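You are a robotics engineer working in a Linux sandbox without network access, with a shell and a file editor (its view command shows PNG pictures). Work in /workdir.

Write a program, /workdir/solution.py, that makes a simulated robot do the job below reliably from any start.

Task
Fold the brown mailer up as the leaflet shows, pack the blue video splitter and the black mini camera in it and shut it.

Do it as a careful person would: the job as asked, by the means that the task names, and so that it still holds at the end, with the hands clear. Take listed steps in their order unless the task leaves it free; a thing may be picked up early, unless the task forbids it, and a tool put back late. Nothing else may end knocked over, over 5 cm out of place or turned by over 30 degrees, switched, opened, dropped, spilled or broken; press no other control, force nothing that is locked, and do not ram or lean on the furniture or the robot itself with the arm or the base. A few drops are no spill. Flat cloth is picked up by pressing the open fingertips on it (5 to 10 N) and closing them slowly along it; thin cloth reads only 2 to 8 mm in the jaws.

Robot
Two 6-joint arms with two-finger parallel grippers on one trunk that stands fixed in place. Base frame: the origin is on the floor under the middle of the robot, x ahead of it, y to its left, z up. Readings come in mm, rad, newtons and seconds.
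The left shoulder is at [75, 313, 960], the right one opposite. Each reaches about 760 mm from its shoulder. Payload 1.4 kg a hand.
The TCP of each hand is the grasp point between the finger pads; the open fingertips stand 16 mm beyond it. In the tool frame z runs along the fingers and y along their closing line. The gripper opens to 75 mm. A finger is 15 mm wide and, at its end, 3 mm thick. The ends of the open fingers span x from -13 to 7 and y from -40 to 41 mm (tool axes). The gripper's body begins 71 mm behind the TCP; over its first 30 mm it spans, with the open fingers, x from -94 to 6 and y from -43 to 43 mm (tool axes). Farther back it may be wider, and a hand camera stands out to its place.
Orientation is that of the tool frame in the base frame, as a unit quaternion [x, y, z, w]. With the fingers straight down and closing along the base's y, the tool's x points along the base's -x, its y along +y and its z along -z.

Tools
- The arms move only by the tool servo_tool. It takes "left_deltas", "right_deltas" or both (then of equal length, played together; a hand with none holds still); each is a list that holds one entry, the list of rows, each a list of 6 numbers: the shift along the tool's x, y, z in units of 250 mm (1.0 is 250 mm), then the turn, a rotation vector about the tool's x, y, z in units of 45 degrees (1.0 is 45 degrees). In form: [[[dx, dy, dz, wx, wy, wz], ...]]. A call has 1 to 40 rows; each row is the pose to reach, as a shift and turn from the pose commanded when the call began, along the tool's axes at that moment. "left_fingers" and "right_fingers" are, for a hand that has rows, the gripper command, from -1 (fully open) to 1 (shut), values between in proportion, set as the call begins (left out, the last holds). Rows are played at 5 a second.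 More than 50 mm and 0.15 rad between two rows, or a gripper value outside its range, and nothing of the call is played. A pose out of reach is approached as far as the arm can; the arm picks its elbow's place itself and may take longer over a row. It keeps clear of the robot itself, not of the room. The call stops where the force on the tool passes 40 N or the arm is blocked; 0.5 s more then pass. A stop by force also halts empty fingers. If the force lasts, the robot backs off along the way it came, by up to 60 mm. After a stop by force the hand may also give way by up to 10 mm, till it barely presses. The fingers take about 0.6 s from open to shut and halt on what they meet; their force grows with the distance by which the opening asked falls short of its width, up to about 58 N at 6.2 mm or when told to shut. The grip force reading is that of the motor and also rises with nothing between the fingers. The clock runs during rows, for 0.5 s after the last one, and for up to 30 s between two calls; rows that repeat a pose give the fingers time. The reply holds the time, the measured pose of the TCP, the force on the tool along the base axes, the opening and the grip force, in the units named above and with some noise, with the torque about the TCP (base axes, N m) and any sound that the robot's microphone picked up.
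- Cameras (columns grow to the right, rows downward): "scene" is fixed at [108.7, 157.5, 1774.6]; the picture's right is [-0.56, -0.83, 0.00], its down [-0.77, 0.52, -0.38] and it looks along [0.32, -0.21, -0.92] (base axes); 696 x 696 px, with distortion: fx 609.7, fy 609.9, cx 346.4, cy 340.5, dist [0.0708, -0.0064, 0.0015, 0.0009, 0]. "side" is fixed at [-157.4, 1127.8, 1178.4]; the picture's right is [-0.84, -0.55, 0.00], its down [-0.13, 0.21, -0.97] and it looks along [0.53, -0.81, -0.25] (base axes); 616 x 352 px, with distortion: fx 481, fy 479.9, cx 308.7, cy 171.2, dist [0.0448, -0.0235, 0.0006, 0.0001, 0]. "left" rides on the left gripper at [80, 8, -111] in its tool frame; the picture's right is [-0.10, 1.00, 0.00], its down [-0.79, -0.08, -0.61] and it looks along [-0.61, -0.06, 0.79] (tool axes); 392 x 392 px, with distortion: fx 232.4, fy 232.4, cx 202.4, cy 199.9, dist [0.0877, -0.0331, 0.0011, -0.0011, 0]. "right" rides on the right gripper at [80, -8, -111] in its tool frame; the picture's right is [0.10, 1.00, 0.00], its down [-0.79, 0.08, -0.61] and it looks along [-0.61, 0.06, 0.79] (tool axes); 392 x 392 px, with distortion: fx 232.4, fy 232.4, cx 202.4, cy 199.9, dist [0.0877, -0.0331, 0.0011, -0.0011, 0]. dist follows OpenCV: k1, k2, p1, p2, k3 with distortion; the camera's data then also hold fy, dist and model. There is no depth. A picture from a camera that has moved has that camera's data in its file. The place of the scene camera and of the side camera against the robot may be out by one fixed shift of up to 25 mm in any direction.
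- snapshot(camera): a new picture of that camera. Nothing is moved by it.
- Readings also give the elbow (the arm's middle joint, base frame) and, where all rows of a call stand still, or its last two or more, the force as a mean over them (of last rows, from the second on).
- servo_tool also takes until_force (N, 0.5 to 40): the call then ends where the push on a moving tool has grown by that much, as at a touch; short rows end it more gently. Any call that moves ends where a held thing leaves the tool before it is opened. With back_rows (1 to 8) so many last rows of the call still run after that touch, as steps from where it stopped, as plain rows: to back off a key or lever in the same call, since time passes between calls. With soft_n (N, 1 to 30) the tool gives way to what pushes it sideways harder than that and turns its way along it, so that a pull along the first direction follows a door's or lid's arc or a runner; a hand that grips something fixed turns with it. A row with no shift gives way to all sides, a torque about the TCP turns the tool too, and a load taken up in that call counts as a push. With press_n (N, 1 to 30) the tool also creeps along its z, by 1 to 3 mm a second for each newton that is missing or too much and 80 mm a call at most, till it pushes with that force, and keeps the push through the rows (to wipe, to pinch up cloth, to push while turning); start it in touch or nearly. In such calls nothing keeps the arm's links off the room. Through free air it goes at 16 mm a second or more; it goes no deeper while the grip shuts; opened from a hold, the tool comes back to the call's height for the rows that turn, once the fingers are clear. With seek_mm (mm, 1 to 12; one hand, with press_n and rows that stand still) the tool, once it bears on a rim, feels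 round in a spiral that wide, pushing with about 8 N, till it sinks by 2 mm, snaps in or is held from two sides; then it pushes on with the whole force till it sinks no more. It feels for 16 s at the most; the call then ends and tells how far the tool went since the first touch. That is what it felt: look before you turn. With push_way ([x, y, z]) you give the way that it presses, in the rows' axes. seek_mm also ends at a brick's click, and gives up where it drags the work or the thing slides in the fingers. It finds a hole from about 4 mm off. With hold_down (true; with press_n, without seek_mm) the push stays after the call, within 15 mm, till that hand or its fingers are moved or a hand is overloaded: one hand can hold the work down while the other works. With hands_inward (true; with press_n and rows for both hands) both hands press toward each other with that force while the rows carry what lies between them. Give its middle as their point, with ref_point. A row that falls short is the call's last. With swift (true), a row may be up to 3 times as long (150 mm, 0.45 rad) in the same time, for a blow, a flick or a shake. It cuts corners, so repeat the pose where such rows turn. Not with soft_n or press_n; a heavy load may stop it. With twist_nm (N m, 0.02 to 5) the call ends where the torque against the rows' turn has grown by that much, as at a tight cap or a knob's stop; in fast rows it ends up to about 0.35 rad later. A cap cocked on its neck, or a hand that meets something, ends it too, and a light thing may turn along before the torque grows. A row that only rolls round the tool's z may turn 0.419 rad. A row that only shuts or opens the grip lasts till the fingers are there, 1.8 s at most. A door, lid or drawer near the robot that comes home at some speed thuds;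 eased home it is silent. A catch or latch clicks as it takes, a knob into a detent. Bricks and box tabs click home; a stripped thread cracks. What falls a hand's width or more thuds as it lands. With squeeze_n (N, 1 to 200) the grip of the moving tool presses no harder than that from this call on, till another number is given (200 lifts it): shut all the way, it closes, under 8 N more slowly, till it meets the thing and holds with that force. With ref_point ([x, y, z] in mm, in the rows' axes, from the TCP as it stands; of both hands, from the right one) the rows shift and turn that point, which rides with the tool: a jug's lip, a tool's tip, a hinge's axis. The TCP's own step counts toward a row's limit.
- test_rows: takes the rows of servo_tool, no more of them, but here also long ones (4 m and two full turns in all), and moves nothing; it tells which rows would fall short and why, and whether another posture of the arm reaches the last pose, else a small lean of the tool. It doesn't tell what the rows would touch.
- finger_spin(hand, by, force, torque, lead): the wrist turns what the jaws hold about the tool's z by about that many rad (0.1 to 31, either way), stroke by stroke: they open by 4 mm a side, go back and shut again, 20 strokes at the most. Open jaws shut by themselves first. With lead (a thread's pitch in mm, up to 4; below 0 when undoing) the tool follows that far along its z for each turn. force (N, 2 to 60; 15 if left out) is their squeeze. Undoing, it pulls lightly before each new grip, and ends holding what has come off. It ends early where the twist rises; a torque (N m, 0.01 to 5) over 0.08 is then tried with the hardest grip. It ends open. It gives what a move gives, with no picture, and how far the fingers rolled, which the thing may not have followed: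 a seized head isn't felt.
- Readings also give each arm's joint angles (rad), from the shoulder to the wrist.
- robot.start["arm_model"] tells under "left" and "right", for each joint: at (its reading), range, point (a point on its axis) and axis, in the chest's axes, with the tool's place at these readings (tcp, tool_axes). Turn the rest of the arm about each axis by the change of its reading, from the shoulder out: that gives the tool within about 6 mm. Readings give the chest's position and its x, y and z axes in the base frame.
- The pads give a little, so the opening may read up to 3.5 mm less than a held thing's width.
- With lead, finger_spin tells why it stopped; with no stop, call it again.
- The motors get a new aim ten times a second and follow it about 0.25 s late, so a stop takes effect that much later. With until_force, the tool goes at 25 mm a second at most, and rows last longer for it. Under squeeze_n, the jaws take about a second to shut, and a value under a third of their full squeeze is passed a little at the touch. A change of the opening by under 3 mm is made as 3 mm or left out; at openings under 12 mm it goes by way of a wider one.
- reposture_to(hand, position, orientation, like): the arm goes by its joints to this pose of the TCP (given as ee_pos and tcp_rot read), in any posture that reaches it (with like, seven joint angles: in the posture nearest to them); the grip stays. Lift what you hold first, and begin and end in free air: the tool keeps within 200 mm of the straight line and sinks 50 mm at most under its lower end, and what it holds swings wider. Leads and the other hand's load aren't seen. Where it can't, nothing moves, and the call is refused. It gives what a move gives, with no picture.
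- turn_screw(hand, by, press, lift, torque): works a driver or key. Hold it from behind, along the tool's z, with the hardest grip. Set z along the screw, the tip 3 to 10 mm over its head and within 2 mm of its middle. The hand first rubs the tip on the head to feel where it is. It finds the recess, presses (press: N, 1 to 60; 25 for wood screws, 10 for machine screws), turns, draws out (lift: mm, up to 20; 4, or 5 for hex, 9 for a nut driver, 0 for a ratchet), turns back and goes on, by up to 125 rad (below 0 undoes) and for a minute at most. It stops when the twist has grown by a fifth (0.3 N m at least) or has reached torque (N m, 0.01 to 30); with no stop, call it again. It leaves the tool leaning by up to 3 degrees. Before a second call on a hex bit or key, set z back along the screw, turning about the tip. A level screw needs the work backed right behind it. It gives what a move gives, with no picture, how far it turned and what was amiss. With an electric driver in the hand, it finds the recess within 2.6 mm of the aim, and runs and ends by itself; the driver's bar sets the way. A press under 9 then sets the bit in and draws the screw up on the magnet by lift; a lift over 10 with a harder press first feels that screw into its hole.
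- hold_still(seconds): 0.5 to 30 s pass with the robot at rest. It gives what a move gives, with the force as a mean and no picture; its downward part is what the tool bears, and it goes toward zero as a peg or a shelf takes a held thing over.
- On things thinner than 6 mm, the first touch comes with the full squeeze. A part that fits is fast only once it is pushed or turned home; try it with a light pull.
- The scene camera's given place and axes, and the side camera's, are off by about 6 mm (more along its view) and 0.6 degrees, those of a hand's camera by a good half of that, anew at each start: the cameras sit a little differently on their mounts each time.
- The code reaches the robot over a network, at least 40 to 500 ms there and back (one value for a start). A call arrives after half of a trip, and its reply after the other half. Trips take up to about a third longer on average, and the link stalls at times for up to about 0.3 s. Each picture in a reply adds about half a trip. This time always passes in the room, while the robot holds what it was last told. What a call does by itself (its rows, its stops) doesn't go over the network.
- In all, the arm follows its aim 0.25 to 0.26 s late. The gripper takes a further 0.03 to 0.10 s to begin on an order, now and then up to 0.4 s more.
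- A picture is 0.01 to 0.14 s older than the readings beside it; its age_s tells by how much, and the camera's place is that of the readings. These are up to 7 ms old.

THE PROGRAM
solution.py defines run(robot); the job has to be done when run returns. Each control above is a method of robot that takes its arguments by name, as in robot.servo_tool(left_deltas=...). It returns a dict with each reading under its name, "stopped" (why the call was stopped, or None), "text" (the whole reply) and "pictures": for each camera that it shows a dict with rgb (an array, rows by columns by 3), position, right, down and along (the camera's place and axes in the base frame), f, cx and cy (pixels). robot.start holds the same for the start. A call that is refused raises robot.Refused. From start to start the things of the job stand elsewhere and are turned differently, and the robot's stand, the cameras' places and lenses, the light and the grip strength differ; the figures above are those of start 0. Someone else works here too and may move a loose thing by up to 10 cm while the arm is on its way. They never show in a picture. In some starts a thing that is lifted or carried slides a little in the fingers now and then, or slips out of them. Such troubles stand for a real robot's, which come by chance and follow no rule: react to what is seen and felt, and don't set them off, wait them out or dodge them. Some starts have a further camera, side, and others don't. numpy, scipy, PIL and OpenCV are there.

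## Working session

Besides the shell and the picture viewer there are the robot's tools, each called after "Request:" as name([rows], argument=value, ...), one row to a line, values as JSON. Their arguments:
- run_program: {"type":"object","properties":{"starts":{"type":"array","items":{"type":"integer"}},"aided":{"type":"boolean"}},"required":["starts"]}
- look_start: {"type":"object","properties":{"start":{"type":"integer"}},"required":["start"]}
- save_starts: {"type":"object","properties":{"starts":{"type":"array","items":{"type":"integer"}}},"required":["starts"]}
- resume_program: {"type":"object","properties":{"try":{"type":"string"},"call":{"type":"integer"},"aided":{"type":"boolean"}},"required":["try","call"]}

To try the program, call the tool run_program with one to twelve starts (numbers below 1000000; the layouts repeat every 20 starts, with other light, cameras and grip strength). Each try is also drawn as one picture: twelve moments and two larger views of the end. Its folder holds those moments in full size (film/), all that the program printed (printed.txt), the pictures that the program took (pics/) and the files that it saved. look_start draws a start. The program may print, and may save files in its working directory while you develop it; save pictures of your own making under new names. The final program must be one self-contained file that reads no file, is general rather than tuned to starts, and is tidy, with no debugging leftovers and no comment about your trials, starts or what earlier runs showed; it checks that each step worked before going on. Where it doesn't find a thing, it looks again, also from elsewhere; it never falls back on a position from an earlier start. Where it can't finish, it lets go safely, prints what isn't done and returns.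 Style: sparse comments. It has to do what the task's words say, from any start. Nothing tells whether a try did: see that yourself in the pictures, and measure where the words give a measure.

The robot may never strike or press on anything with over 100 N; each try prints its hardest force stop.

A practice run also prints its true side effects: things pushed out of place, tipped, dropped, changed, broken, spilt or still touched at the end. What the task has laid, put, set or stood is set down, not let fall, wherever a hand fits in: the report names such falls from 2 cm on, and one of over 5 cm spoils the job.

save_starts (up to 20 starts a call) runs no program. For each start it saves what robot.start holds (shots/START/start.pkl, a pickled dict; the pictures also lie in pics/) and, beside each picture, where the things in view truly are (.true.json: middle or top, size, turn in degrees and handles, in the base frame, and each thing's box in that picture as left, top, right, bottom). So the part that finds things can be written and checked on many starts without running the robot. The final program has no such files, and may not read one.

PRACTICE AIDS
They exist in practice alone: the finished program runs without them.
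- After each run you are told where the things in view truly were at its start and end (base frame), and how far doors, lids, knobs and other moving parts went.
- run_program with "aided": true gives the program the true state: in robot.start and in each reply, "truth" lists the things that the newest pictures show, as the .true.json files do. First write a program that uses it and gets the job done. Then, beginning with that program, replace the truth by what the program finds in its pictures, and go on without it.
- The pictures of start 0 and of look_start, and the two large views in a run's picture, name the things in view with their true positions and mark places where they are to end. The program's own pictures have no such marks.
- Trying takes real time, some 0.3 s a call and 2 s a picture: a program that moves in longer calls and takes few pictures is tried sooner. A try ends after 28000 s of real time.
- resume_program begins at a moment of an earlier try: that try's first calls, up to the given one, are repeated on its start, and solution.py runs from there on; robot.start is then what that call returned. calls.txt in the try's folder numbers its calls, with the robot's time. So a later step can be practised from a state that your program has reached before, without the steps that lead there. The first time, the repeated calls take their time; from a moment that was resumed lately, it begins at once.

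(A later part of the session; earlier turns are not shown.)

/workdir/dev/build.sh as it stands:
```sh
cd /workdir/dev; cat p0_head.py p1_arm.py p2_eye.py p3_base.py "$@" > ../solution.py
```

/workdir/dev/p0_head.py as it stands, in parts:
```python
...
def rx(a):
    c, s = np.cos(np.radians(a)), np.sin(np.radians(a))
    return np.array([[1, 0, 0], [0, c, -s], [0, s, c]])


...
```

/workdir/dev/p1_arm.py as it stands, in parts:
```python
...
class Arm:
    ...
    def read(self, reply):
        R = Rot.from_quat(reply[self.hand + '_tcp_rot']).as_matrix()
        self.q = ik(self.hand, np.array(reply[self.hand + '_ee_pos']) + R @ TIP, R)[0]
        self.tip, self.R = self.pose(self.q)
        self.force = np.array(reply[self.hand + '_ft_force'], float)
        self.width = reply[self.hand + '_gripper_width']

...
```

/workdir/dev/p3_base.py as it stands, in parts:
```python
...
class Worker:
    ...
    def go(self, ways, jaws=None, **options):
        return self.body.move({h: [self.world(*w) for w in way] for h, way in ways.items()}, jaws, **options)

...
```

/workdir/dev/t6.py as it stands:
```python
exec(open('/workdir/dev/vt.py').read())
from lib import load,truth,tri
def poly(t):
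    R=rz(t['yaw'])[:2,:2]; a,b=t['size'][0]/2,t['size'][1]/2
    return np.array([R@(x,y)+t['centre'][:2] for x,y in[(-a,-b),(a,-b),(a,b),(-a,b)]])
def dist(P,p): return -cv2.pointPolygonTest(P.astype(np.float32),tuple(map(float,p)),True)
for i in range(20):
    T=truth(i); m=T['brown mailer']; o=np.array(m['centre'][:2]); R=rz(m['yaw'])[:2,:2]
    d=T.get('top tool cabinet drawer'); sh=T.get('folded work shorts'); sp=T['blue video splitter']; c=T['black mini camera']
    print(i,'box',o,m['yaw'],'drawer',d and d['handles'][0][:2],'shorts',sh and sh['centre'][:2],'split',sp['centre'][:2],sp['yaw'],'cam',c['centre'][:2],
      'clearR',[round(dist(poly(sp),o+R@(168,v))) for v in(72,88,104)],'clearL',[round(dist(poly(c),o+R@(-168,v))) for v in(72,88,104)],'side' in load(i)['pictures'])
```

```bash
cd /workdir/dev; cat p4_fold.py m5.py dbg.py dry.py
```

```text
# ---------------------------------------------------------------- folding

class Folder(Worker):
    def pry(self, h, hinge, way, length, O, force, lift, upto):
        """Lands an open finger beside a flat panel, leans its pad on the edge and raises it by friction."""
        outer = 16 * O[:, 1] * np.sign(O[:, 1] @ way)
        pad = lambda p, f=NONE, *own: (p - outer, O, np.r_[f, np.cross(outer, f)], *own)
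        hinge = hinge * (1, 1, 0)
        spot = hinge + way * (length + 6)
        self.go({h: [pad(spot + 35 * Z), pad(spot + 10 * Z, NONE, 15)]}, {h: 32}, rest=1)
        self.see(h, 3, 1)
        self.go({h: [pad(spot + 2 * Z, NONE, 5), pad(spot, -2 * Z, 5)]})
        hinge[2] = (self.tip(h) + outer)[2]
        for k in range(3):
            self.go({h: [pad(hinge + way * (length - 2), -(3 + k) * way - (2 - .5 * k) * Z, 3)]})
            reach = (self.tip(h) + outer - hinge) @ way
            if reach < length:
                break
        row = lambda a, share=1: pad(hinge + spoke(way, a) * (reach - 1), -force * spoke(way, a) + spoke(way, a + 90) * lift * share)
        start = np.degrees(15 / length)
        self.go({h: [pad(hinge + way * (reach - 1), -force * way - 2 * Z)] * 2 + [row(start * k, k) for k in (.25, .5, .75, 1)]})
        if np.linalg.norm(self.tip(h) + outer - hinge) > reach - 14:
            self.go({h: [row(a) for a in np.linspace(start, upto, 7)[1:]]}, step=10, rest=1)
        end = self.tip(h) + outer
        self.go({h: [pad(end - 4 * Z + 6 * way), pad(end + 20 * way), pad(end + 22 * way + 16 * Z)]}, step=12)

    def arc(self, hinge, way, length, angles, O, push, overlap=13):
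        """Carries a raised panel round its crease: by its edge while it rises, by its face from there on."""
        def row(a):
            p = length * spoke(way, a) - overlap * Z + 4 * way if a < 90 else (length - overlap) * spoke(way, a) + 4 * spoke(way, a - 90)
            return np.maximum(hinge + p, (-999, -999, 6)), O(a), push * spoke(way, a + 90)
        return [row(a) for a in angles]

    def back_ear(self, h):
        s, o, name = SIDE[h], OTHER[h], h + ' back ear'
        hinge, way = vec(105 * s, 82, CARD / 2), s * U
        front = self.lean(h, [(172 * s, 82, 90), (65 * s, 82, 90)], out=10, least=4)
        O = lambda a: stance(h, 0, front, np.interp(a, (90, 150), (15, 5)))
        hold = stance(o, 15, self.lean(o, [(-62 * s, 40, 100)], 15, 14), 14)
        self.go({h: self.up(h) + [((150 * s, 82, 90), O(0))], o: self.up(o) * 3 + self.pressing(-62 * s, 40, hold, 18)}, {h: 0, o: 0})
        self.pry(h, hinge, way, 54, O(0), 4.5, 1.8, 60)
        self.belief.expect({name: 24}, 10)
        a = self.measure(h, name, 0, 60)
        rows = self.arc(hinge, way, 54, np.linspace(a, 170, 10), O, 2)
        self.go({h: [(rows[0][0] + 16 * way + 30 * Z, O(a)), (rows[0][0] + 16 * way, O(a))] + rows + [((65 * s, 82, 7), O(170), -4 * Z)]},
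                {h: 0}, step=20, rest=4)
        self.go({h: self.arc(hinge, way, 54, (150, 125, 100, 80), O, 0) + [((128 * s, 82, 85), O(0))]}, step=25)
        self.belief.expect({name: 92}, 6)
        self.measure(h, name, 0, 120)

    def ear_pose(self, h, wall, front):
        """The hand on a back ear, with the back wall at this angle."""
        O = stance(h, 0, front)
        return vec(105 * SIDE[h], 59, 1.5) + 52 * spoke(V, 46 + wall) + 10 * O[:, 2], O

    def ear_lean(self, h, wall):
        return self.lean(h, [self.ear_pose(h, wall, 0)[0] + Z * z for z in (0, 70)], least=int(max(wall - 52, -12)))

    def take_ear(self, h):
        lean = self.ear_lean(h, self.belief.fold('back'))
        off = lambda d: (self.ear_pose(h, self.belief.fold('back'), lean)[0] - d * stance(h, 0, lean)[:, 2], stance(h, 0, lean))
        self.rise(h)
        self.go({h: self.up(h, 110) + [off(80), off(42)]}, {h: 45}, rest=1)
        self.see(h, 3, 1)
        self.go({h: [off(0)]}, step=20)
        self.go({}, {h: 0}, rest=3)
        return lean

    def leave_ear(self, h):
        p, O = self.aim(h)
        self.go({h: [(p, O)]}, {h: 35}, rest=2)
        self.go({h: [(p - 55 * O[:, 2] + 40 * Z, O)]})

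    def raise_back(self, lean, goal=None):
        """Both hands turn the back wall upright by its ears, stroke by stroke, and carry the mailer to the goal."""
        wall, start = self.belief.fold('back'), self.belief.x[POSE].copy()
        pose = lambda h, more=0: self.ear_pose(h, wall + more, lean[h] + more)
        while True:
            gain, ways = min(92 - wall, 52 - max(lean.values())), {h: [] for h in HANDS}
            for k in np.linspace(.125, 1, 8):
                if goal is not None:
                    self.belief.x[POSE] = start + (goal - start) * np.clip((k - .25) / .75, 0, 1)
                for h in HANDS:
                    ways[h].append(self.world(*pose(h, gain * min(1, k * 1.15)), -2.5 * Z))
            self.body.move(ways, step=25, rest=2)
            wall, goal, lean = wall + gain, None, {h: a + gain for h, a in lean.items()}
            self.belief.expect({'back': wall}, 4)
            if wall > 89:
                return lean
            for h in HANDS:
                self.go({h: [pose(h)]}, {h: 24}, rest=1)
                lean[h] = self.ear_lean(h, wall)
                self.go({h: [pose(h)]})
                self.go({}, {h: 0}, rest=3)

    def square_up(self, goal):
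        lean = self.raise_back({h: self.take_ear(h) for h in HANDS}, goal)
        self.body.wait(3)
        self.go({h: [self.ear_pose(h, 92 - less, lean[h] - less) for less in (12, 24, 34)] for h in HANDS})
        self.belief.expect({'back': 58}, 4)
        self.leave_ear('right')
        self.see('right', 12, 4)
        self.hold_base()
        self.leave_ear('left')
        self.belief.expect({'back': 40}, 6)
        self.measure('left', 'back', 0, 70)

    def hold_base(self):
        hold = stance('right', 90, 0, 25)
        self.go({'right': self.up('right', 120) + [((100, 0, 120), hold)] + self.pressing(55, 22, hold, 25)}, {'right': 52})

    def front_wall(self):
        h, hinge = 'left', vec(-62, -59, CARD / 2)
        low = stance(h, 90, 14, 5)
        self.go({h: self.up(h, 110) + [((-120, -50, 110), stance(h, 60, 6, 15)), ((-62, -115, 80), low)]})
        self.pry(h, hinge, -V, 68, low, 5.5, 4, 60)
        self.belief.expect({'front': 24}, 10)
        a = self.measure(h, 'front', 0, 60)
        O = lambda a: stance(h, 90, np.interp(a, (25, 60, 90, 150), (10, 14, 14, 5)), np.interp(a, (20, 90), (10, 25)))
        rows = self.arc(hinge, -V, 68, np.linspace(a, 125, 8), O, 4.5)
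        self.go({h: [(rows[0][0] - 14 * V + 30 * Z, O(a)), (rows[0][0] - 14 * V, O(a))] + rows}, {h: 0}, step=20)
        hold = self.aim('right')[1]
        self.go({h: rows[-1:] * 5 + self.arc(hinge, -V, 68, (140, 155, 170), O, 5) + [((-62, -5, 7), O(170), -8 * Z)],
                 'right': [((55, 22, 3), hold), ((55, 34, 30), hold), ((60, 42, 45), hold)]}, step=25)
        self.go({'right': self.pressing(55, 40, hold, 10)[1:]}, {'right': 0})
        self.go({h: self.arc(hinge, -V, 68, (150, 125, 100, 80), O, 0) + [((-72, -85, 105), O(80))]}, step=25)
        self.belief.expect({'front': 92}, 6)
        self.measure(h, 'front', 0, 120)

    def pinch_front(self, h):
        O = stance(h, 90, 0, 25)
        grip = lambda z: (vec(72 * SIDE[h], -59, 1.5) + 40 * spoke(-V, self.belief.fold('front')) + z * Z, O)
        self.go({h: self.up(h, 110) + [grip(68), grip(42)]}, {h: 50}, rest=1)
        self.see(h, 3, 1)
        self.go({h: [grip(0)]}, step=25)
        self.go({}, {h: 0}, rest=3)
        self.go({h: [(*grip(0), -10 * Z)]})

    def leave_front(self, h):
        p, O = self.aim(h)
        self.go({h: [(p, O)]})
        self.go({}, {h: 45}, rest=1)
        self.go({h: [(p + 70 * Z, O)]})

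    def front_ear(self, h):
        s, name, O = SIDE[h], h + ' front ear', stance(h, 10, 8, 10)
        at = lambda out, back, z=44: ((s * (105 + out), -59 + back, z), O)
        self.rise(h)
        self.go({h: self.up(h, 115) + [at(38, -42, 115), at(38, -42, 80)]}, {h: 0})
        self.see(h, 3, 1)
        path = [at(38, -42), at(38, -15), at(30, 10), at(15, 27), at(0, 32), at(-20, 28), at(-34, 18)]
        self.go({h: path + [(*at(-39, 8), -3 * V)]}, step=20, rest=5)
        self.go({h: path[:3:-1] + [at(16, 32), at(22, 28, 110)]}, step=25)
        self.belief.expect({name: 92}, 6)
        self.measure(h, name, 0, 120)

    def front_ears(self):
        self.pinch_front('left')
        self.front_ear('right')
        self.pinch_front('right')
        self.leave_front('left')
        self.front_ear('left')

    def hold_back_wall(self):
        lean = {'left': self.take_ear('left')}
        self.leave_front('right')
        lean['right'] = self.take_ear('right')
        self.raise_back(lean)
        self.go({'right': [(*self.aim('right'), -16 * Z)]})
        self.leave_ear('left')

    def side_wall(self, h):
        s, v = SIDE[h], -12
        way, foot = s * U, vec(108.5 * s, v, CARD / 2)
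        O = lambda a: stance(h, 0, np.interp(a, (20, 60), (8, 25)), 12)
        self.go({h: self.up(h, 120) + [((200 * s, v - 10, 110), O(60)), ((240 * s, v, 60), O(0))]})
        self.pry(h, foot, way, 141, O(0), 3.5, 1.2, 30)
        self.belief.expect({h + ' outer': 10}, 6)
        self.belief.expect({h + ' top': 2, h + ' inner': 2}, 4)
        a = self.measure(h, h + ' outer', 0, 40)
        rows = self.arc(foot, way, 141, np.linspace(a, 92, 8), O, 1.2, 17)
        self.go({h: [(rows[0][0] + 14 * way + 30 * Z, O(a)), (rows[0][0] + 14 * way, O(a))] + rows}, {h: 0}, step=22)
        O = stance(h, 0, 25, 8)
        inner = lambda u, z, width, f=NONE: (vec(u * s, v, z) + (width / 2 + 2) * spoke(way, -8), O, f)
        self.go({h: [inner(84, 118, 62, -2 * way)]}, {h: 62}, rest=1)
        self.go({h: [inner(66, 101, 62, -2 * way - Z), inner(56, 78, 62, -way - 3 * Z), inner(55, 62, 62, -3 * Z), inner(57, 45, 62, -3 * Z)]}, step=12)
        self.go({h: [inner(68, 28, 44, -2 * Z)]}, {h: 44}, step=8)
        self.go({h: [inner(84, 20, 26)]}, {h: 26}, step=6)
        self.go({h: [((105 * s, v, 20), stance(h, 0, 25, 0))]}, {h: 0}, step=4, rest=3)
        self.belief.expect({h + ' outer': 90, h + ' top': 90, h + ' inner': 90, h + ' front ear': 90, h + ' back ear': 90}, 2)
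class Job(Folder): pass
CHEAT[0]=True
SHY={0:578,1:478,2:578,3:528,4:528,5:528,6:478,7:528,8:528,9:428,10:578,11:428,12:578,13:428,14:578,15:528,16:528,17:528,18:478,19:528}
def snap(j,*cams):
    for c in cams:
        if c in j.body.robot.start['pictures']: j.body.look(c)
def sideR(j):
    j.go({'left':[(*j.aim('left'),-14*Z)]})
    j.leave_ear('right')
    snap(j,'scene','side')
    j.side_wall('right'); snap(j,'scene','side')
def free(j):
    j.go({h:[j.aim(h)] for h in HANDS}); j.go({},{h:35 for h in HANDS},rest=2)
    j.go({h:[(j.aim(h)[0]+(0,-25,85),j.aim(h)[1])] for h in HANDS}); snap(j,'scene','side','left','right')
TODO=[('survey',lambda j:j.survey()),('earR',lambda j:j.back_ear('right')),('earL',lambda j:j.back_ear('left')),
 ('square',lambda j:j.square_up(vec(385,SHY[startno()%20]-441,-90))),('front',lambda j:j.front_wall()),('fears',lambda j:j.front_ears()),
 ('hold',lambda j:j.hold_back_wall()),('sideL',lambda j:(j.side_wall('left'),snap(j,'scene','side'))),('sideR',sideR),('free',free)]
def run(robot): stages(robot,TODO)
import os,time,pickle,sys
np.set_printoptions(precision=0, suppress=True, linewidth=200)
def log(*a):
    with open('log.txt','a') as f: print(*a,file=f)
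def startno():
    import re
    return int(re.search(r'start(\d+)',os.getcwd()).group(1))
def variant(): return startno()//20
REC=[]; T0=time.time(); JOB=[]; CALLS=[0]
def things(r):
    t=r.get('truth',[]); return t['things'] if isinstance(t,dict) else t
def angles(r):
    return ' '.join(sorted(f"{''.join(w[0] for w in t['name'].split()[2:])}={t['now']:.0f}" for t in things(r) if 'mailer' in t['name'] and 'now' in t and abs(t['now'])>2.5))+' '+' '.join(f"@{t['centre'][0]:.0f},{t['centre'][1]:.0f},{t['yaw']:.0f}"+(f" tilt {t['tilt']}" if t.get('tilt') else '') for t in things(r) if t['name']=='brown mailer')
def v3(a): return ','.join('%.0f'%x for x in a)
class Spy:
    def __init__(s,r): s.r=r; s.start=r.start; s.Refused=r.Refused
    def __getattr__(s,n):
        f=getattr(s.r,n)
        def g(**k):
            r=f(**k); CALLS[0]+=1
            REC.append(dict(n=CALLS[0],call=n,args={a:b for a,b in k.items() if 'deltas' not in a},r={a:b for a,b in r.items() if a!='pictures'},wall=time.time()-T0,
                 frame=JOB[0].belief.frame() if JOB else None,belief=(JOB[0].belief.x.copy(),JOB[0].belief.P.copy(),dict(JOB[0].belief.mount)) if JOB and n=='snapshot' else None))
            if r.get('text'):
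                extra=[l for l in r['text'].split('\n') if l and not l.startswith(('left_','right_','chest','time_s','left joints','right joints','stops so far','picture'))]
                if extra and n!='snapshot': log('   TEXT',[e[:150] for e in extra])
            return r
        return g
def where():
    f=sys._getframe(2)
    while f.f_code.co_name in('go','move','_m','wait','_w','<lambda>','<dictcomp>'): f=f.f_back
    return f.f_code.co_name[:10]+':'+str(f.f_lineno-f.f_code.co_firstlineno)
def line(b,hands):
    J=JOB[0]; o=[]
    for h in hands:
        A=b.arm[h]; T=J.belief.frame()[1]; o.append(f"{h[0].upper()} {v3(J.tip(h))} e{v3(T.T@(A.tip-A.aim[0]))} F{v3(T.T@A.force)} w{A.width:.0f}")
    return f"#{CALLS[0]} {b.reply['time_s']:.0f}s "+' | '.join(o)+' '+angles(b.reply)
_move=Body.move
def _m(self,ways,jaws=None,**k):
    ok=_move(self,ways,jaws,**k)
    log(where(),line(self,[h for h in HANDS if h in ways or h in (jaws or {})]))
    return ok
Body.move=_m
_wait=Body.wait
def _w(self,s):
    _wait(self,s); log('wait',line(self,[]))
Body.wait=_w
def mark(job,name):
    st=dict(calls=CALLS[0],job={k:v for k,v in job.__dict__.items() if k not in('body','arm','last','belief')},belief=dict(job.belief.__dict__),arms={h:dict(a.__dict__) for h,a in job.arm.items()})
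    pickle.dump(st,open(f'state_{name}.pkl','wb')); pickle.dump(REC,open('log.pkl','wb'))
    log('==',name,'call',CALLS[0],'wall %.0f'%(time.time()-T0))
def restore(job,path):
    st=pickle.load(open(path,'rb')); CALLS[0]=st['calls']; job.__dict__.update(st['job']); job.belief.__dict__.update(st['belief'])
    for h,a in st['arms'].items(): job.arm[h].__dict__.update(a)
def short(n): return ''.join(w[0] for w in n.split())
TRUE={'front wall':'front','back wall':'back','tuck flap':'flap','lid':'lid'}
for _h in HANDS: TRUE.update({_h+' front ear':_h+' front ear',_h+' back ear':_h+' back ear',_h+' lid wing':_h+' wing',_h+' outer wall':_h+' outer',_h+' wall top':_h+' top',_h+' inner wall':_h+' inner'})
def true_folds(r): return {TRUE[t['name'][13:]]:t['now'] for t in things(r) if t['name'][13:] in TRUE and 'mailer' in t['name'] and 'now' in t}
KNOWN={}
def ang(j,key): return true_folds(j.body.reply).get(key,float('nan'))
CHEAT=[False]
_see=Worker.see
def _s(self,name,*a,**k):
    if 'dry' in os.getcwd(): return True
    if CHEAT[0]: self.belief.expect(true_folds(self.body.reply),1.5)
    x0=self.belief.x.copy(); ok=_see(self,name,*a,**k); view,name,q,fit=self.last; x=self.belief.x
    log('  see',name,'OK' if ok else 'BAD',len(fit[2]),len(fit[3]),'pose %.1f,%.1f,%.1f'%tuple(x[:3]),'moved %.1f,%.1f,%.1f'%tuple((x-x0)[:3]),' '.join('%s=%.0f'%(short(n),f) for n,f in zip(NAMES,x[FOLDS]) if abs(f)>2.5))
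    im=np.clip(view.rgb,0,255).astype(np.uint8); e=view.edges(fit[0][FOLDS],*self.belief.relative(view,name,q,fit[0])); F=set(fit[2]); O=set(fit[3])
    for i,p in zip(e.number,e.pixels): cv2.circle(im,tuple(np.round(p).astype(int)),1,(0,255,0) if i in F else (255,0,0) if i in O else (0,0,255),-1)
    cv2.imwrite(f'fit{CALLS[0]:03d}_{name}.png',im[...,::-1])
    return ok
Worker.see=_s
_meas=Worker.measure
def _me(self,name,panel,*a):
    if 'dry' in os.getcwd(): self.lead=9; return self.belief.fold(panel)
    c=CHEAT[0]; CHEAT[0]=False; r=_meas(self,name,panel,*a); CHEAT[0]=c; t=ang(self,panel)
    log('  MEASURE',name,panel,'%.0f true %.0f lead %.1f'%(r,t,self.lead))
    if c and t==t: self.belief.expect({panel:t},1.5); return t
    return r
Worker.measure=_me
def stages(robot,todo,resume=None):
    job=Job(Spy(robot)); JOB.append(job); names=[n for n,f in todo]; k=0
    if resume and 'dry' not in os.getcwd():
        restore(job,f'/workdir/runs/{resume[0]}/state_{resume[1]}.pkl'); k=names.index(resume[1])
    try:
        for n,f in todo[k:]:
            mark(job,n); f(job)
    finally: mark(job,'end')
import sys,os,pickle,numpy as np,json,copy
sys.path.insert(0,'/workdir/dev')
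from lib import load,truth
src=open('/workdir/solution.py').read(); G={}
exec(src,G); Rot=G['Rot']; ik=G['ik']; fk=G['fk']
PART=['fing','body','cam','wrist','fore','rail']; RAD=np.array([12,45,28,66,45,22.]); SS=np.linspace(0,1,9)[:,None]
def segs(h,p,R):
    pts=fk(h,ik(h,p+R[:,2]*16,R)[0])[2]; T=lambda *a:p+R@np.array(a,float)
    return np.array([a+(b-a)*SS for a,b in[(T(0,0,8),T(-35,0,-70)),(T(-44,0,-110),T(-44,0,-166)),(T(85,0,-111),T(30,0,-115)),(pts[4],pts[3]),(pts[3],pts[2]),(T(-30,50,-88),T(-30,-50,-88))]])
def gap(l,r):
    d=np.linalg.norm(segs('left',*l)[:,:,None,None]-segs('right',*r)[None,None],axis=-1).min((1,3))-RAD[:,None]-RAD
    i,j=np.unravel_index(d.argmin(),d.shape); return d.min(),PART[i],PART[j]
def _see(self,name,*a,**k):
    if name=='scene' and not hasattr(self,'seen'):
        m=[t for t in self.body.robot.start['truth'] if t['name']=='brown mailer'][0]; self.belief.x[:3]=(*m['centre'][:2],m['yaw']); self.seen=1
    return True
G['Worker'].see=_see; G['Belief'].gauge=lambda *a:True
class Fake:
    Refused=Exception
    def __init__(s,i):
        s.start=load(i%20); s.tr=list(truth(i%20).values()); s.start['truth']=s.tr; s.n=0; s.t=0
        s.P={h:(np.array(s.start[h+'_ee_pos']),Rot.from_quat(s.start[h+'_tcp_rot']).as_matrix()) for h in('left','right')}
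    def rep(s):
        r=dict(s.start); r["text"]=""; r["stopped"]=None; r['time_s']=round(s.t,1)
        J=G['JOB'][0]
        for h,a in J.arm.items(): p,R=fk(h,a.q_aim)[:2]; r[h+'_ee_pos']=list(p-R[:,2]*16); r[h+'_tcp_rot']=list(Rot.from_matrix(R).as_quat())
        return r
    def servo_tool(s,**k):
        s.n+=1; f=sys._getframe(1)
        while f.f_code.co_name in('g','move','_m','go','<lambda>'): f=f.f_back
        tag=f.f_code.co_name+':'+str(f.f_lineno-f.f_code.co_firstlineno)
        seq={h:[s.P[h]] for h in s.P}
        for h in('left','right'):
            if h+'_deltas' in k:
                p0,R0=s.P[h]; worst=(9,None); plat=999
                for i,row in enumerate(k[h+'_deltas'][0]):
                    p=p0+R0@np.array(row[:3])*250; R=R0@Rot.from_rotvec(np.array(row[3:])*np.pi/4).as_matrix()
                    q,m=ik(h,p+R[:,2]*16,R)
                    if m<worst[0]: worst=(m,i,np.round(q,2),np.round(p))
                    s.P[h]=(p,R); seq[h].append((p,R))
                    pts=p+np.array([(100,0,-100),(100,0,-130),(6,43,-71),(6,-43,-71),(-94,43,-71),(-94,-43,-71),(6,43,-101),(6,-43,-101)])@R.T
                    plat=min(plat,np.hypot(np.maximum(pts[:,0]-163,0),np.maximum(pts[:,2]-855,0)).min())
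                if worst[0]<.03: print('  ',tag,h,'margin %.2f'%worst[0],'row',*map(lambda a:np.round(a,2).tolist(),worst[1:]))
                if plat<15: print('  ',tag,h,'platform %.0f'%plat)
                n=len(k[h+'_deltas'][0])
        g=min((gap(seq['left'][min(i,len(seq['left'])-1)],seq['right'][min(i,len(seq['right'])-1)])+(i,) for i in range(1,n+1)))
        if g[0]<8: print('  ',tag,'arms %.0f'%g[0],*g[1:],'of',n)
        s.t+=n*.2+.8
        return s.rep()
    def snapshot(s,camera): return s.rep()|{'pictures':{camera:s.start['pictures'][camera]}}
    def hold_still(s,seconds): s.t+=seconds; return s.rep()
for i in map(int,sys.argv[1:]):
    d=f'/tmp/dry_start{i}'; os.makedirs(d,exist_ok=True); os.chdir(d); open('log.txt','w'); G['JOB'].clear()
    f=Fake(i); G['run'](f); print('start',i,'time',round(f.t),'calls',f.n)
```

View /workdir/v/leaf.png

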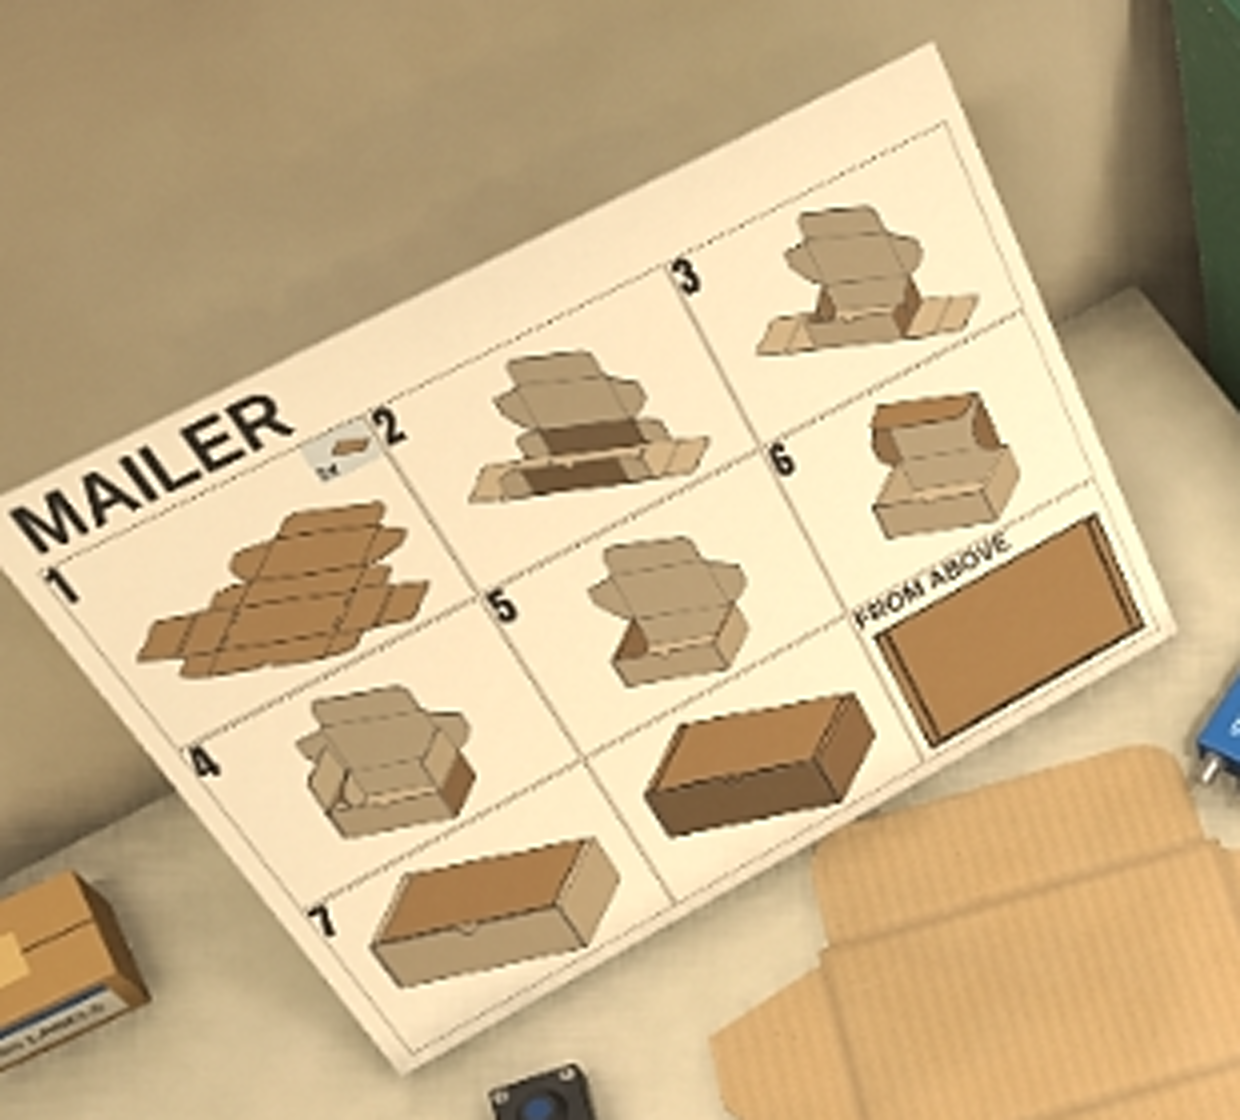

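View /workdir/start0/pics/000_scene.png

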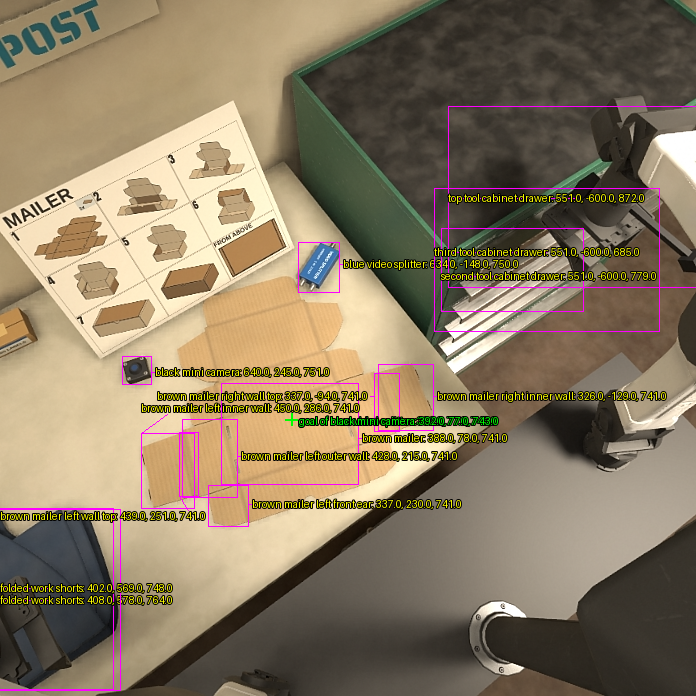

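```bash
cd /workdir/dev; cat /workdir/show.sh; cat mont.py; cat lib.py; python3 t6.py; cat /workdir/shots/0/pics/*scene.true.json | head -c 5000
```

```text
cd /workdir; date; N=$(ls runs | tail -1 | cut -d_ -f1); for R in $(ls -d runs/${N}_*); do echo "== $R"; cut -c1-${1:-200} $R/log.txt; done
import sys,cv2,numpy as np,os
out=sys.argv[1]; h=int(sys.argv[2]); ncol=int(sys.argv[3]); ims=[]
for f in sys.argv[4:]:
    crop=None
    if ':' in f: f,c=f.split(':'); crop=list(map(int,c.split(',')))
    im=cv2.imread(f)
    if crop: im=im[crop[1]:crop[3],crop[0]:crop[2]]
    s=h/im.shape[0]; im=cv2.resize(im,None,fx=s,fy=s,interpolation=cv2.INTER_CUBIC if s>1 else cv2.INTER_AREA)
    im=im[:h]; 
    cv2.putText(im,os.path.basename(f)[:-4],(4,14),0,.5,(0,255,0),1); ims.append(im)
rows=[np.hstack(ims[i:i+ncol]) for i in range(0,len(ims),ncol)]
W=max(r.shape[1] for r in rows)
cv2.imwrite(out,np.vstack([np.pad(r,((0,0),(0,W-r.shape[1]),(0,0))) for r in rows]))
import numpy as np, cv2, pickle, json, glob, os
def load(i):
    return pickle.load(open(f'/workdir/shots/{i}/start.pkl','rb'))
def truth(i):
    out={}
    for f in sorted(glob.glob(f'/workdir/shots/{i}/pics/*.true.json')):
        for t in json.load(open(f))['things']: out.setdefault(t['name'],t)
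    return out
def project(c,P):
    P=np.asarray(P,float); d=P-np.asarray(c['position'])
    z=d@np.asarray(c['along']); x=d@np.asarray(c['right'])/z; y=d@np.asarray(c['down'])/z
    k1,k2,p1,p2,k3=c.get('dist',[0]*5); r2=x*x+y*y
    s=1+k1*r2+k2*r2*r2+k3*r2**3
    xd=x*s+2*p1*x*y+p2*(r2+2*x*x); yd=y*s+p1*(r2+2*y*y)+2*p2*x*y
    return np.stack([c['f']*xd+c['cx'],c.get('fy',c['f'])*yd+c['cy']],-1)
def rect(c,o,u,v,ur,vr,s=2):
    U,V=np.meshgrid(np.arange(ur[0],ur[1],np.sign(ur[1]-ur[0])/s),np.arange(vr[0],vr[1],np.sign(vr[1]-vr[0])/s))
    P=np.asarray(o)+U[...,None]*np.asarray(u)+V[...,None]*np.asarray(v)
    p=project(c,P).astype(np.float32)
    return cv2.remap(c['rgb'],p[...,0],p[...,1],cv2.INTER_CUBIC)
def save(n,im): cv2.imwrite(n,im[...,::-1] if im.ndim==3 else im)
def loadpic(f):
    c=json.load(open(f.replace('.png','.json'))); c['rgb']=cv2.imread(f)[...,::-1].copy(); return c
def ray(c,px):
    K=np.array([[c['f'],0,c['cx']],[0,c.get('fy',c['f']),c['cy']],[0,0,1]])
    n=cv2.undistortPoints(np.array(px,float).reshape(-1,1,2),K,np.array(c.get('dist',[0]*5),float)).reshape(-1,2)
    d=n[:,:1]*np.array(c['right'])+n[:,1:]*np.array(c['down'])+np.array(c['along'])
    return d/np.linalg.norm(d,axis=1)[:,None]
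def tri(obs):
    A=np.zeros((3,3));b=np.zeros(3)
    for c,px in obs:
        d=ray(c,px)[0]; M=np.eye(3)-np.outer(d,d); A+=M;b+=M@np.array(c['position'])
    return np.linalg.solve(A,b)
0 box [388.  78.] -107.0 drawer [388.0, -600.0] shorts [408.0, 578.0] split [634.0, -148.0] 117.0 cam [640.0, 245.0] clearR [181, 166, 151] clearL [111, 96, 82] True
1 box [391.  34.] -120.0 drawer None shorts [408.0, 478.0] split [596.0, -238.0] -26.0 cam [642.0, 243.0] clearR [187, 171, 155] clearL [122, 120, 119] True
2 box [278. 110.] -84.0 drawer None shorts [358.0, 578.0] split [457.0, -160.0] -155.0 cam [500.0, 337.0] clearR [116, 111, 106] clearL [148, 133, 117] True
3 box [355.  16.] -100.0 drawer [388.0, -650.0] shorts [408.0, 528.0] split [595.0, -207.0] -154.0 cam [574.0, 293.0] clearR [147, 131, 115] clearL [149, 140, 131] True
4 box [441.  12.] -61.0 drawer None shorts [458.0, 528.0] split [674.0, -166.0] 27.0 cam [668.0, 292.0] clearR [77, 78, 78] clearL [244, 228, 212] True
5 box [359.  89.] -111.0 drawer [388.0, -650.0] shorts None split [594.0, -208.0] 28.0 cam [640.0, 243.0] clearR [207, 192, 176] clearL [129, 116, 104] True
6 box [325.  32.] -86.0 drawer [338.0, -700.0] shorts [358.0, 478.0] split [462.0, -241.0] 16.0 cam [497.0, 252.0] clearR [99, 96, 92] clearL [98, 82, 67] True
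7 box [297.  14.] -108.0 drawer [338.0, -650.0] shorts [358.0, 528.0] split [528.0, -193.0] 146.0 cam [570.0, 252.0] clearR [156, 140, 125] clearL [156, 145, 137] True
8 box [315.  52.] -102.0 drawer [338.0, -650.0] shorts [358.0, 528.0] split [575.0, -218.0] 172.0 cam [561.0, 218.0] clearR [182, 166, 150] clearL [113, 98, 84] True
9 box [308. -63.] -76.0 drawer [338.0, -750.0] shorts None split [556.0, -280.0] -16.0 cam [437.0, 182.0] clearR [96, 83, 72] clearL [96, 82, 68] True
10 box [321.  24.] -92.0 drawer [338.0, -600.0] shorts [358.0, 578.0] split [498.0, -166.0] -2.0 cam [539.0, 335.0] clearR [55, 39, 23] clearL [179, 168, 157] True
11 box [290. -87.] -80.0 drawer None shorts [358.0, 428.0] split [498.0, -282.0] -8.0 cam [403.0, 159.0] clearR [56, 42, 30] clearL [73, 59, 46] True
12 box [329.  77.] -100.0 drawer [338.0, -600.0] shorts [358.0, 578.0] split [557.0, -145.0] 21.0 cam [498.0, 303.0] clearR [133, 117, 102] clearL [72, 64, 60] True
13 box [376.   4.] -97.0 drawer [388.0, -750.0] shorts [408.0, 428.0] split [643.0, -294.0] -82.0 cam [660.0, 191.0] clearR [199, 183, 168] clearL [174, 159, 144] True
14 box [342.   9.] -75.0 drawer None shorts [408.0, 578.0] split [620.0, -124.0] 54.0 cam [486.0, 288.0] clearR [116, 102, 88] clearL [133, 119, 105] True
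15 box [331. 102.] -71.0 drawer [338.0, -650.0] shorts [358.0, 528.0] split [534.0, -201.0] -43.0 cam [622.0, 301.0] clearR [125, 124, 126] clearL [251, 236, 221] True
16 box [378.  26.] -106.0 drawer [438.0, -650.0] shorts [458.0, 528.0] split [544.0, -216.0] -139.0 cam [607.0, 178.0] clearR [118, 104, 91] clearL [94, 79, 63] True
17 box [376.   7.] -82.0 drawer [388.0, -650.0] shorts None split [632.0, -157.0] -105.0 cam [455.0, 233.0] clearR [136, 121, 106] clearL [31, 26, 25] True
18 box [365.   9.] -107.0 drawer [388.0, -700.0] shorts [408.0, 478.0] split [589.0, -233.0] -14.0 cam [626.0, 153.0] clearR [156, 140, 124] clearL [115, 100, 85] True
19 box [388.  49.] -106.0 drawer [388.0, -650.0] shorts [408.0, 528.0] split [599.0, -200.0] 143.0 cam [556.0, 269.0] clearR [139, 124, 108] clearL [67, 62, 62] True
{"time_s": 0.0, "things": [{"name": "brown mailer", "centre": [388.0, 78.0, 741.0], "size": [216.0, 118.0, 3.0], "yaw": -107.0, "tilt": 0, "foot_top_z": [740.0, 743.0], "box": [221, 383, 358, 484]}, {"name": "blue video splitter", "centre": [634.0, -148.0, 750.0], "size": [113.0, 44.0, 20.0], "yaw": 117.0, "tilt": 0, "foot_top_z": [740.0, 760.0], "box": [298, 242, 339, 292]}, {"name": "brown mailer inside", "top": [392.0, 77.0, 743.0], "size": [172.0, 91.0], "yaw": -107.0}, {"name": "black mini camera", "centre": [640.0, 245.0, 751.0], "size": [40.0, 40.0, 22.0], "yaw": -14.0, "tilt": 0, "foot_top_z": [740.0, 762.0], "box": [122, 356, 151, 384]}, {"name": "folded work shorts", "centre": [408.0, 578.0, 764.0], "size": [317.0, 278.0, 16.0], "yaw": -89.0, "tilt": 0, "foot_top_z": [753.0, 774.0], "box": [-17, 508, 113, 689]}, {"name": "folded work shorts", "centre": [402.0, 569.0, 748.0], "size": [317.0, 278.0, 16.0], "yaw": -91.0, "tilt": 0, "foot_top_z": [737.0, 758.0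], "box": [-17, 509, 120, 690]}, {"name": "top tool cabinet drawer", "centre": [551.0, -600.0, 872.0], "handles": [[388.0, -600.0, 912.0]], "moves": "slides", "axis": [-1.0, 0.0, 0.0], "now": 0.0, "shut_open": [0.0, 375.0], "box": [448, 106, 706, 287]}, {"name": "second tool cabinet drawer", "centre": [551.0, -600.0, 779.0], "handles": [[388.0, -600.0, 819.0]], "moves": "slides", "axis": [-1.0, 0.0, 0.0], "now": 0.0, "shut_open": [0.0, 375.0], "box": [441, 228, 583, 311]}, {"name": "brown mailer left front ear", "centre": [337.0, 230.0, 741.0], "handles": [[347.0, 249.0, 741.0]], "moves": "turns", "axis": [0.96, -0.28, 0.0], "pivot": [328.0, 206.0, 741.0], "now": -0.0, "shut_open": [90.0, 0.0], "box": [208, 485, 248, 526]}, {"name": "brown mailer left inner wall", "centre": [450.0, 286.0, 741.0], "handles": [[457.0, 311.0, 741.0]], "moves": "turns", "axis": [0.96, -0.28, 0.0], "pivot": [440.0, 254.0, 741.0], "now": 0.0, "shut_open": [90.0, 0.0], "box": [141, 433, 194, 508]}, {"name": "brown mailer right inner wall", "centre": [326.0, -129.0, 741.0], "handles": [[319.0, -154.0, 741.0]], "moves": "turns", "axis": [-0.96, 0.28, 0.0], "pivot": [336.0, -97.0, 741.0], "now": 0.0, "shut_open": [90.0, 0.0], "box": [378, 364, 433, 430]}, {"name": "brown mailer left wall top", "centre": [439.0, 251.0, 741.0], "moves": "turns", "axis": [0.96, -0.28, 0.0], "pivot": [438.0, 247.0, 741.0], "now": 0.0, "shut_open": [90.0, 0.0], "box": [179, 432, 198, 496]}, {"name": "brown mailer left outer wall", "centre": [428.0, 215.0, 741.0], "moves": "turns", "axis": [0.96, -0.28, 0.0], "pivot": [419.0, 182.0, 741.0], "now": -0.0, "shut_open": [90.0, 0.0], "box": [182, 419, 237, 497]}, {"name": "brown mailer right wall top", "centre": [337.0, -94.0, 741.0], "moves": "turns", "axis": [-0.96, 0.28,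 0.0], "pivot": [338.0, -91.0, 741.0], "now": 0.0, "shut_open": [90.0, 0.0], "box": [374, 373, 399, 431]}, {"name": "third tool cabinet drawer", "centre": [551.0, -600.0, 685.0], "handles": [[388.0, -600.0, 725.0]], "moves": "slides", "axis": [-1.0, 0.0, 0.0], "now": 0.0, "shut_open": [0.0, 375.0], "box": [434, 188, 659, 331]}]}
```

```bash
cd /workdir/dev; python3 - <<'E'
s=open('p4_fold.py').read()
s=s.replace("""        self.go({h: [(p - 55 * O[:, 2] + 40 * Z, O)]})
""","""        self.go({h: [(p - 40 * O[:, 2] + 10 * Z, O), (p - 50 * O[:, 2] + 35 * Z, rx(6) @ O)]})
""")
s=s.replace("-16 * Z)]})","-14 * Z)]})")
open('p4_fold.py','w').write(s)
E
sh build.sh p4_fold.py dbg.py m5.py; python3 dry.py 0 4 2 13
```

```text
start 0 time 269 calls 133
start 4 time 269 calls 133
   survey:2 left margin 0.02 row 1 [-0.9, 0.43, 1.17, 1.52, 1.57, -0.9] [256.0, 600.0, 1013.0]
   survey:2 right margin 0.02 row 1 [0.87, 0.35, 1.24, 1.52, 1.57, 0.87] [251.0, -20.0, 1022.0]
start 2 time 258 calls 126
start 13 time 248 calls 119
```

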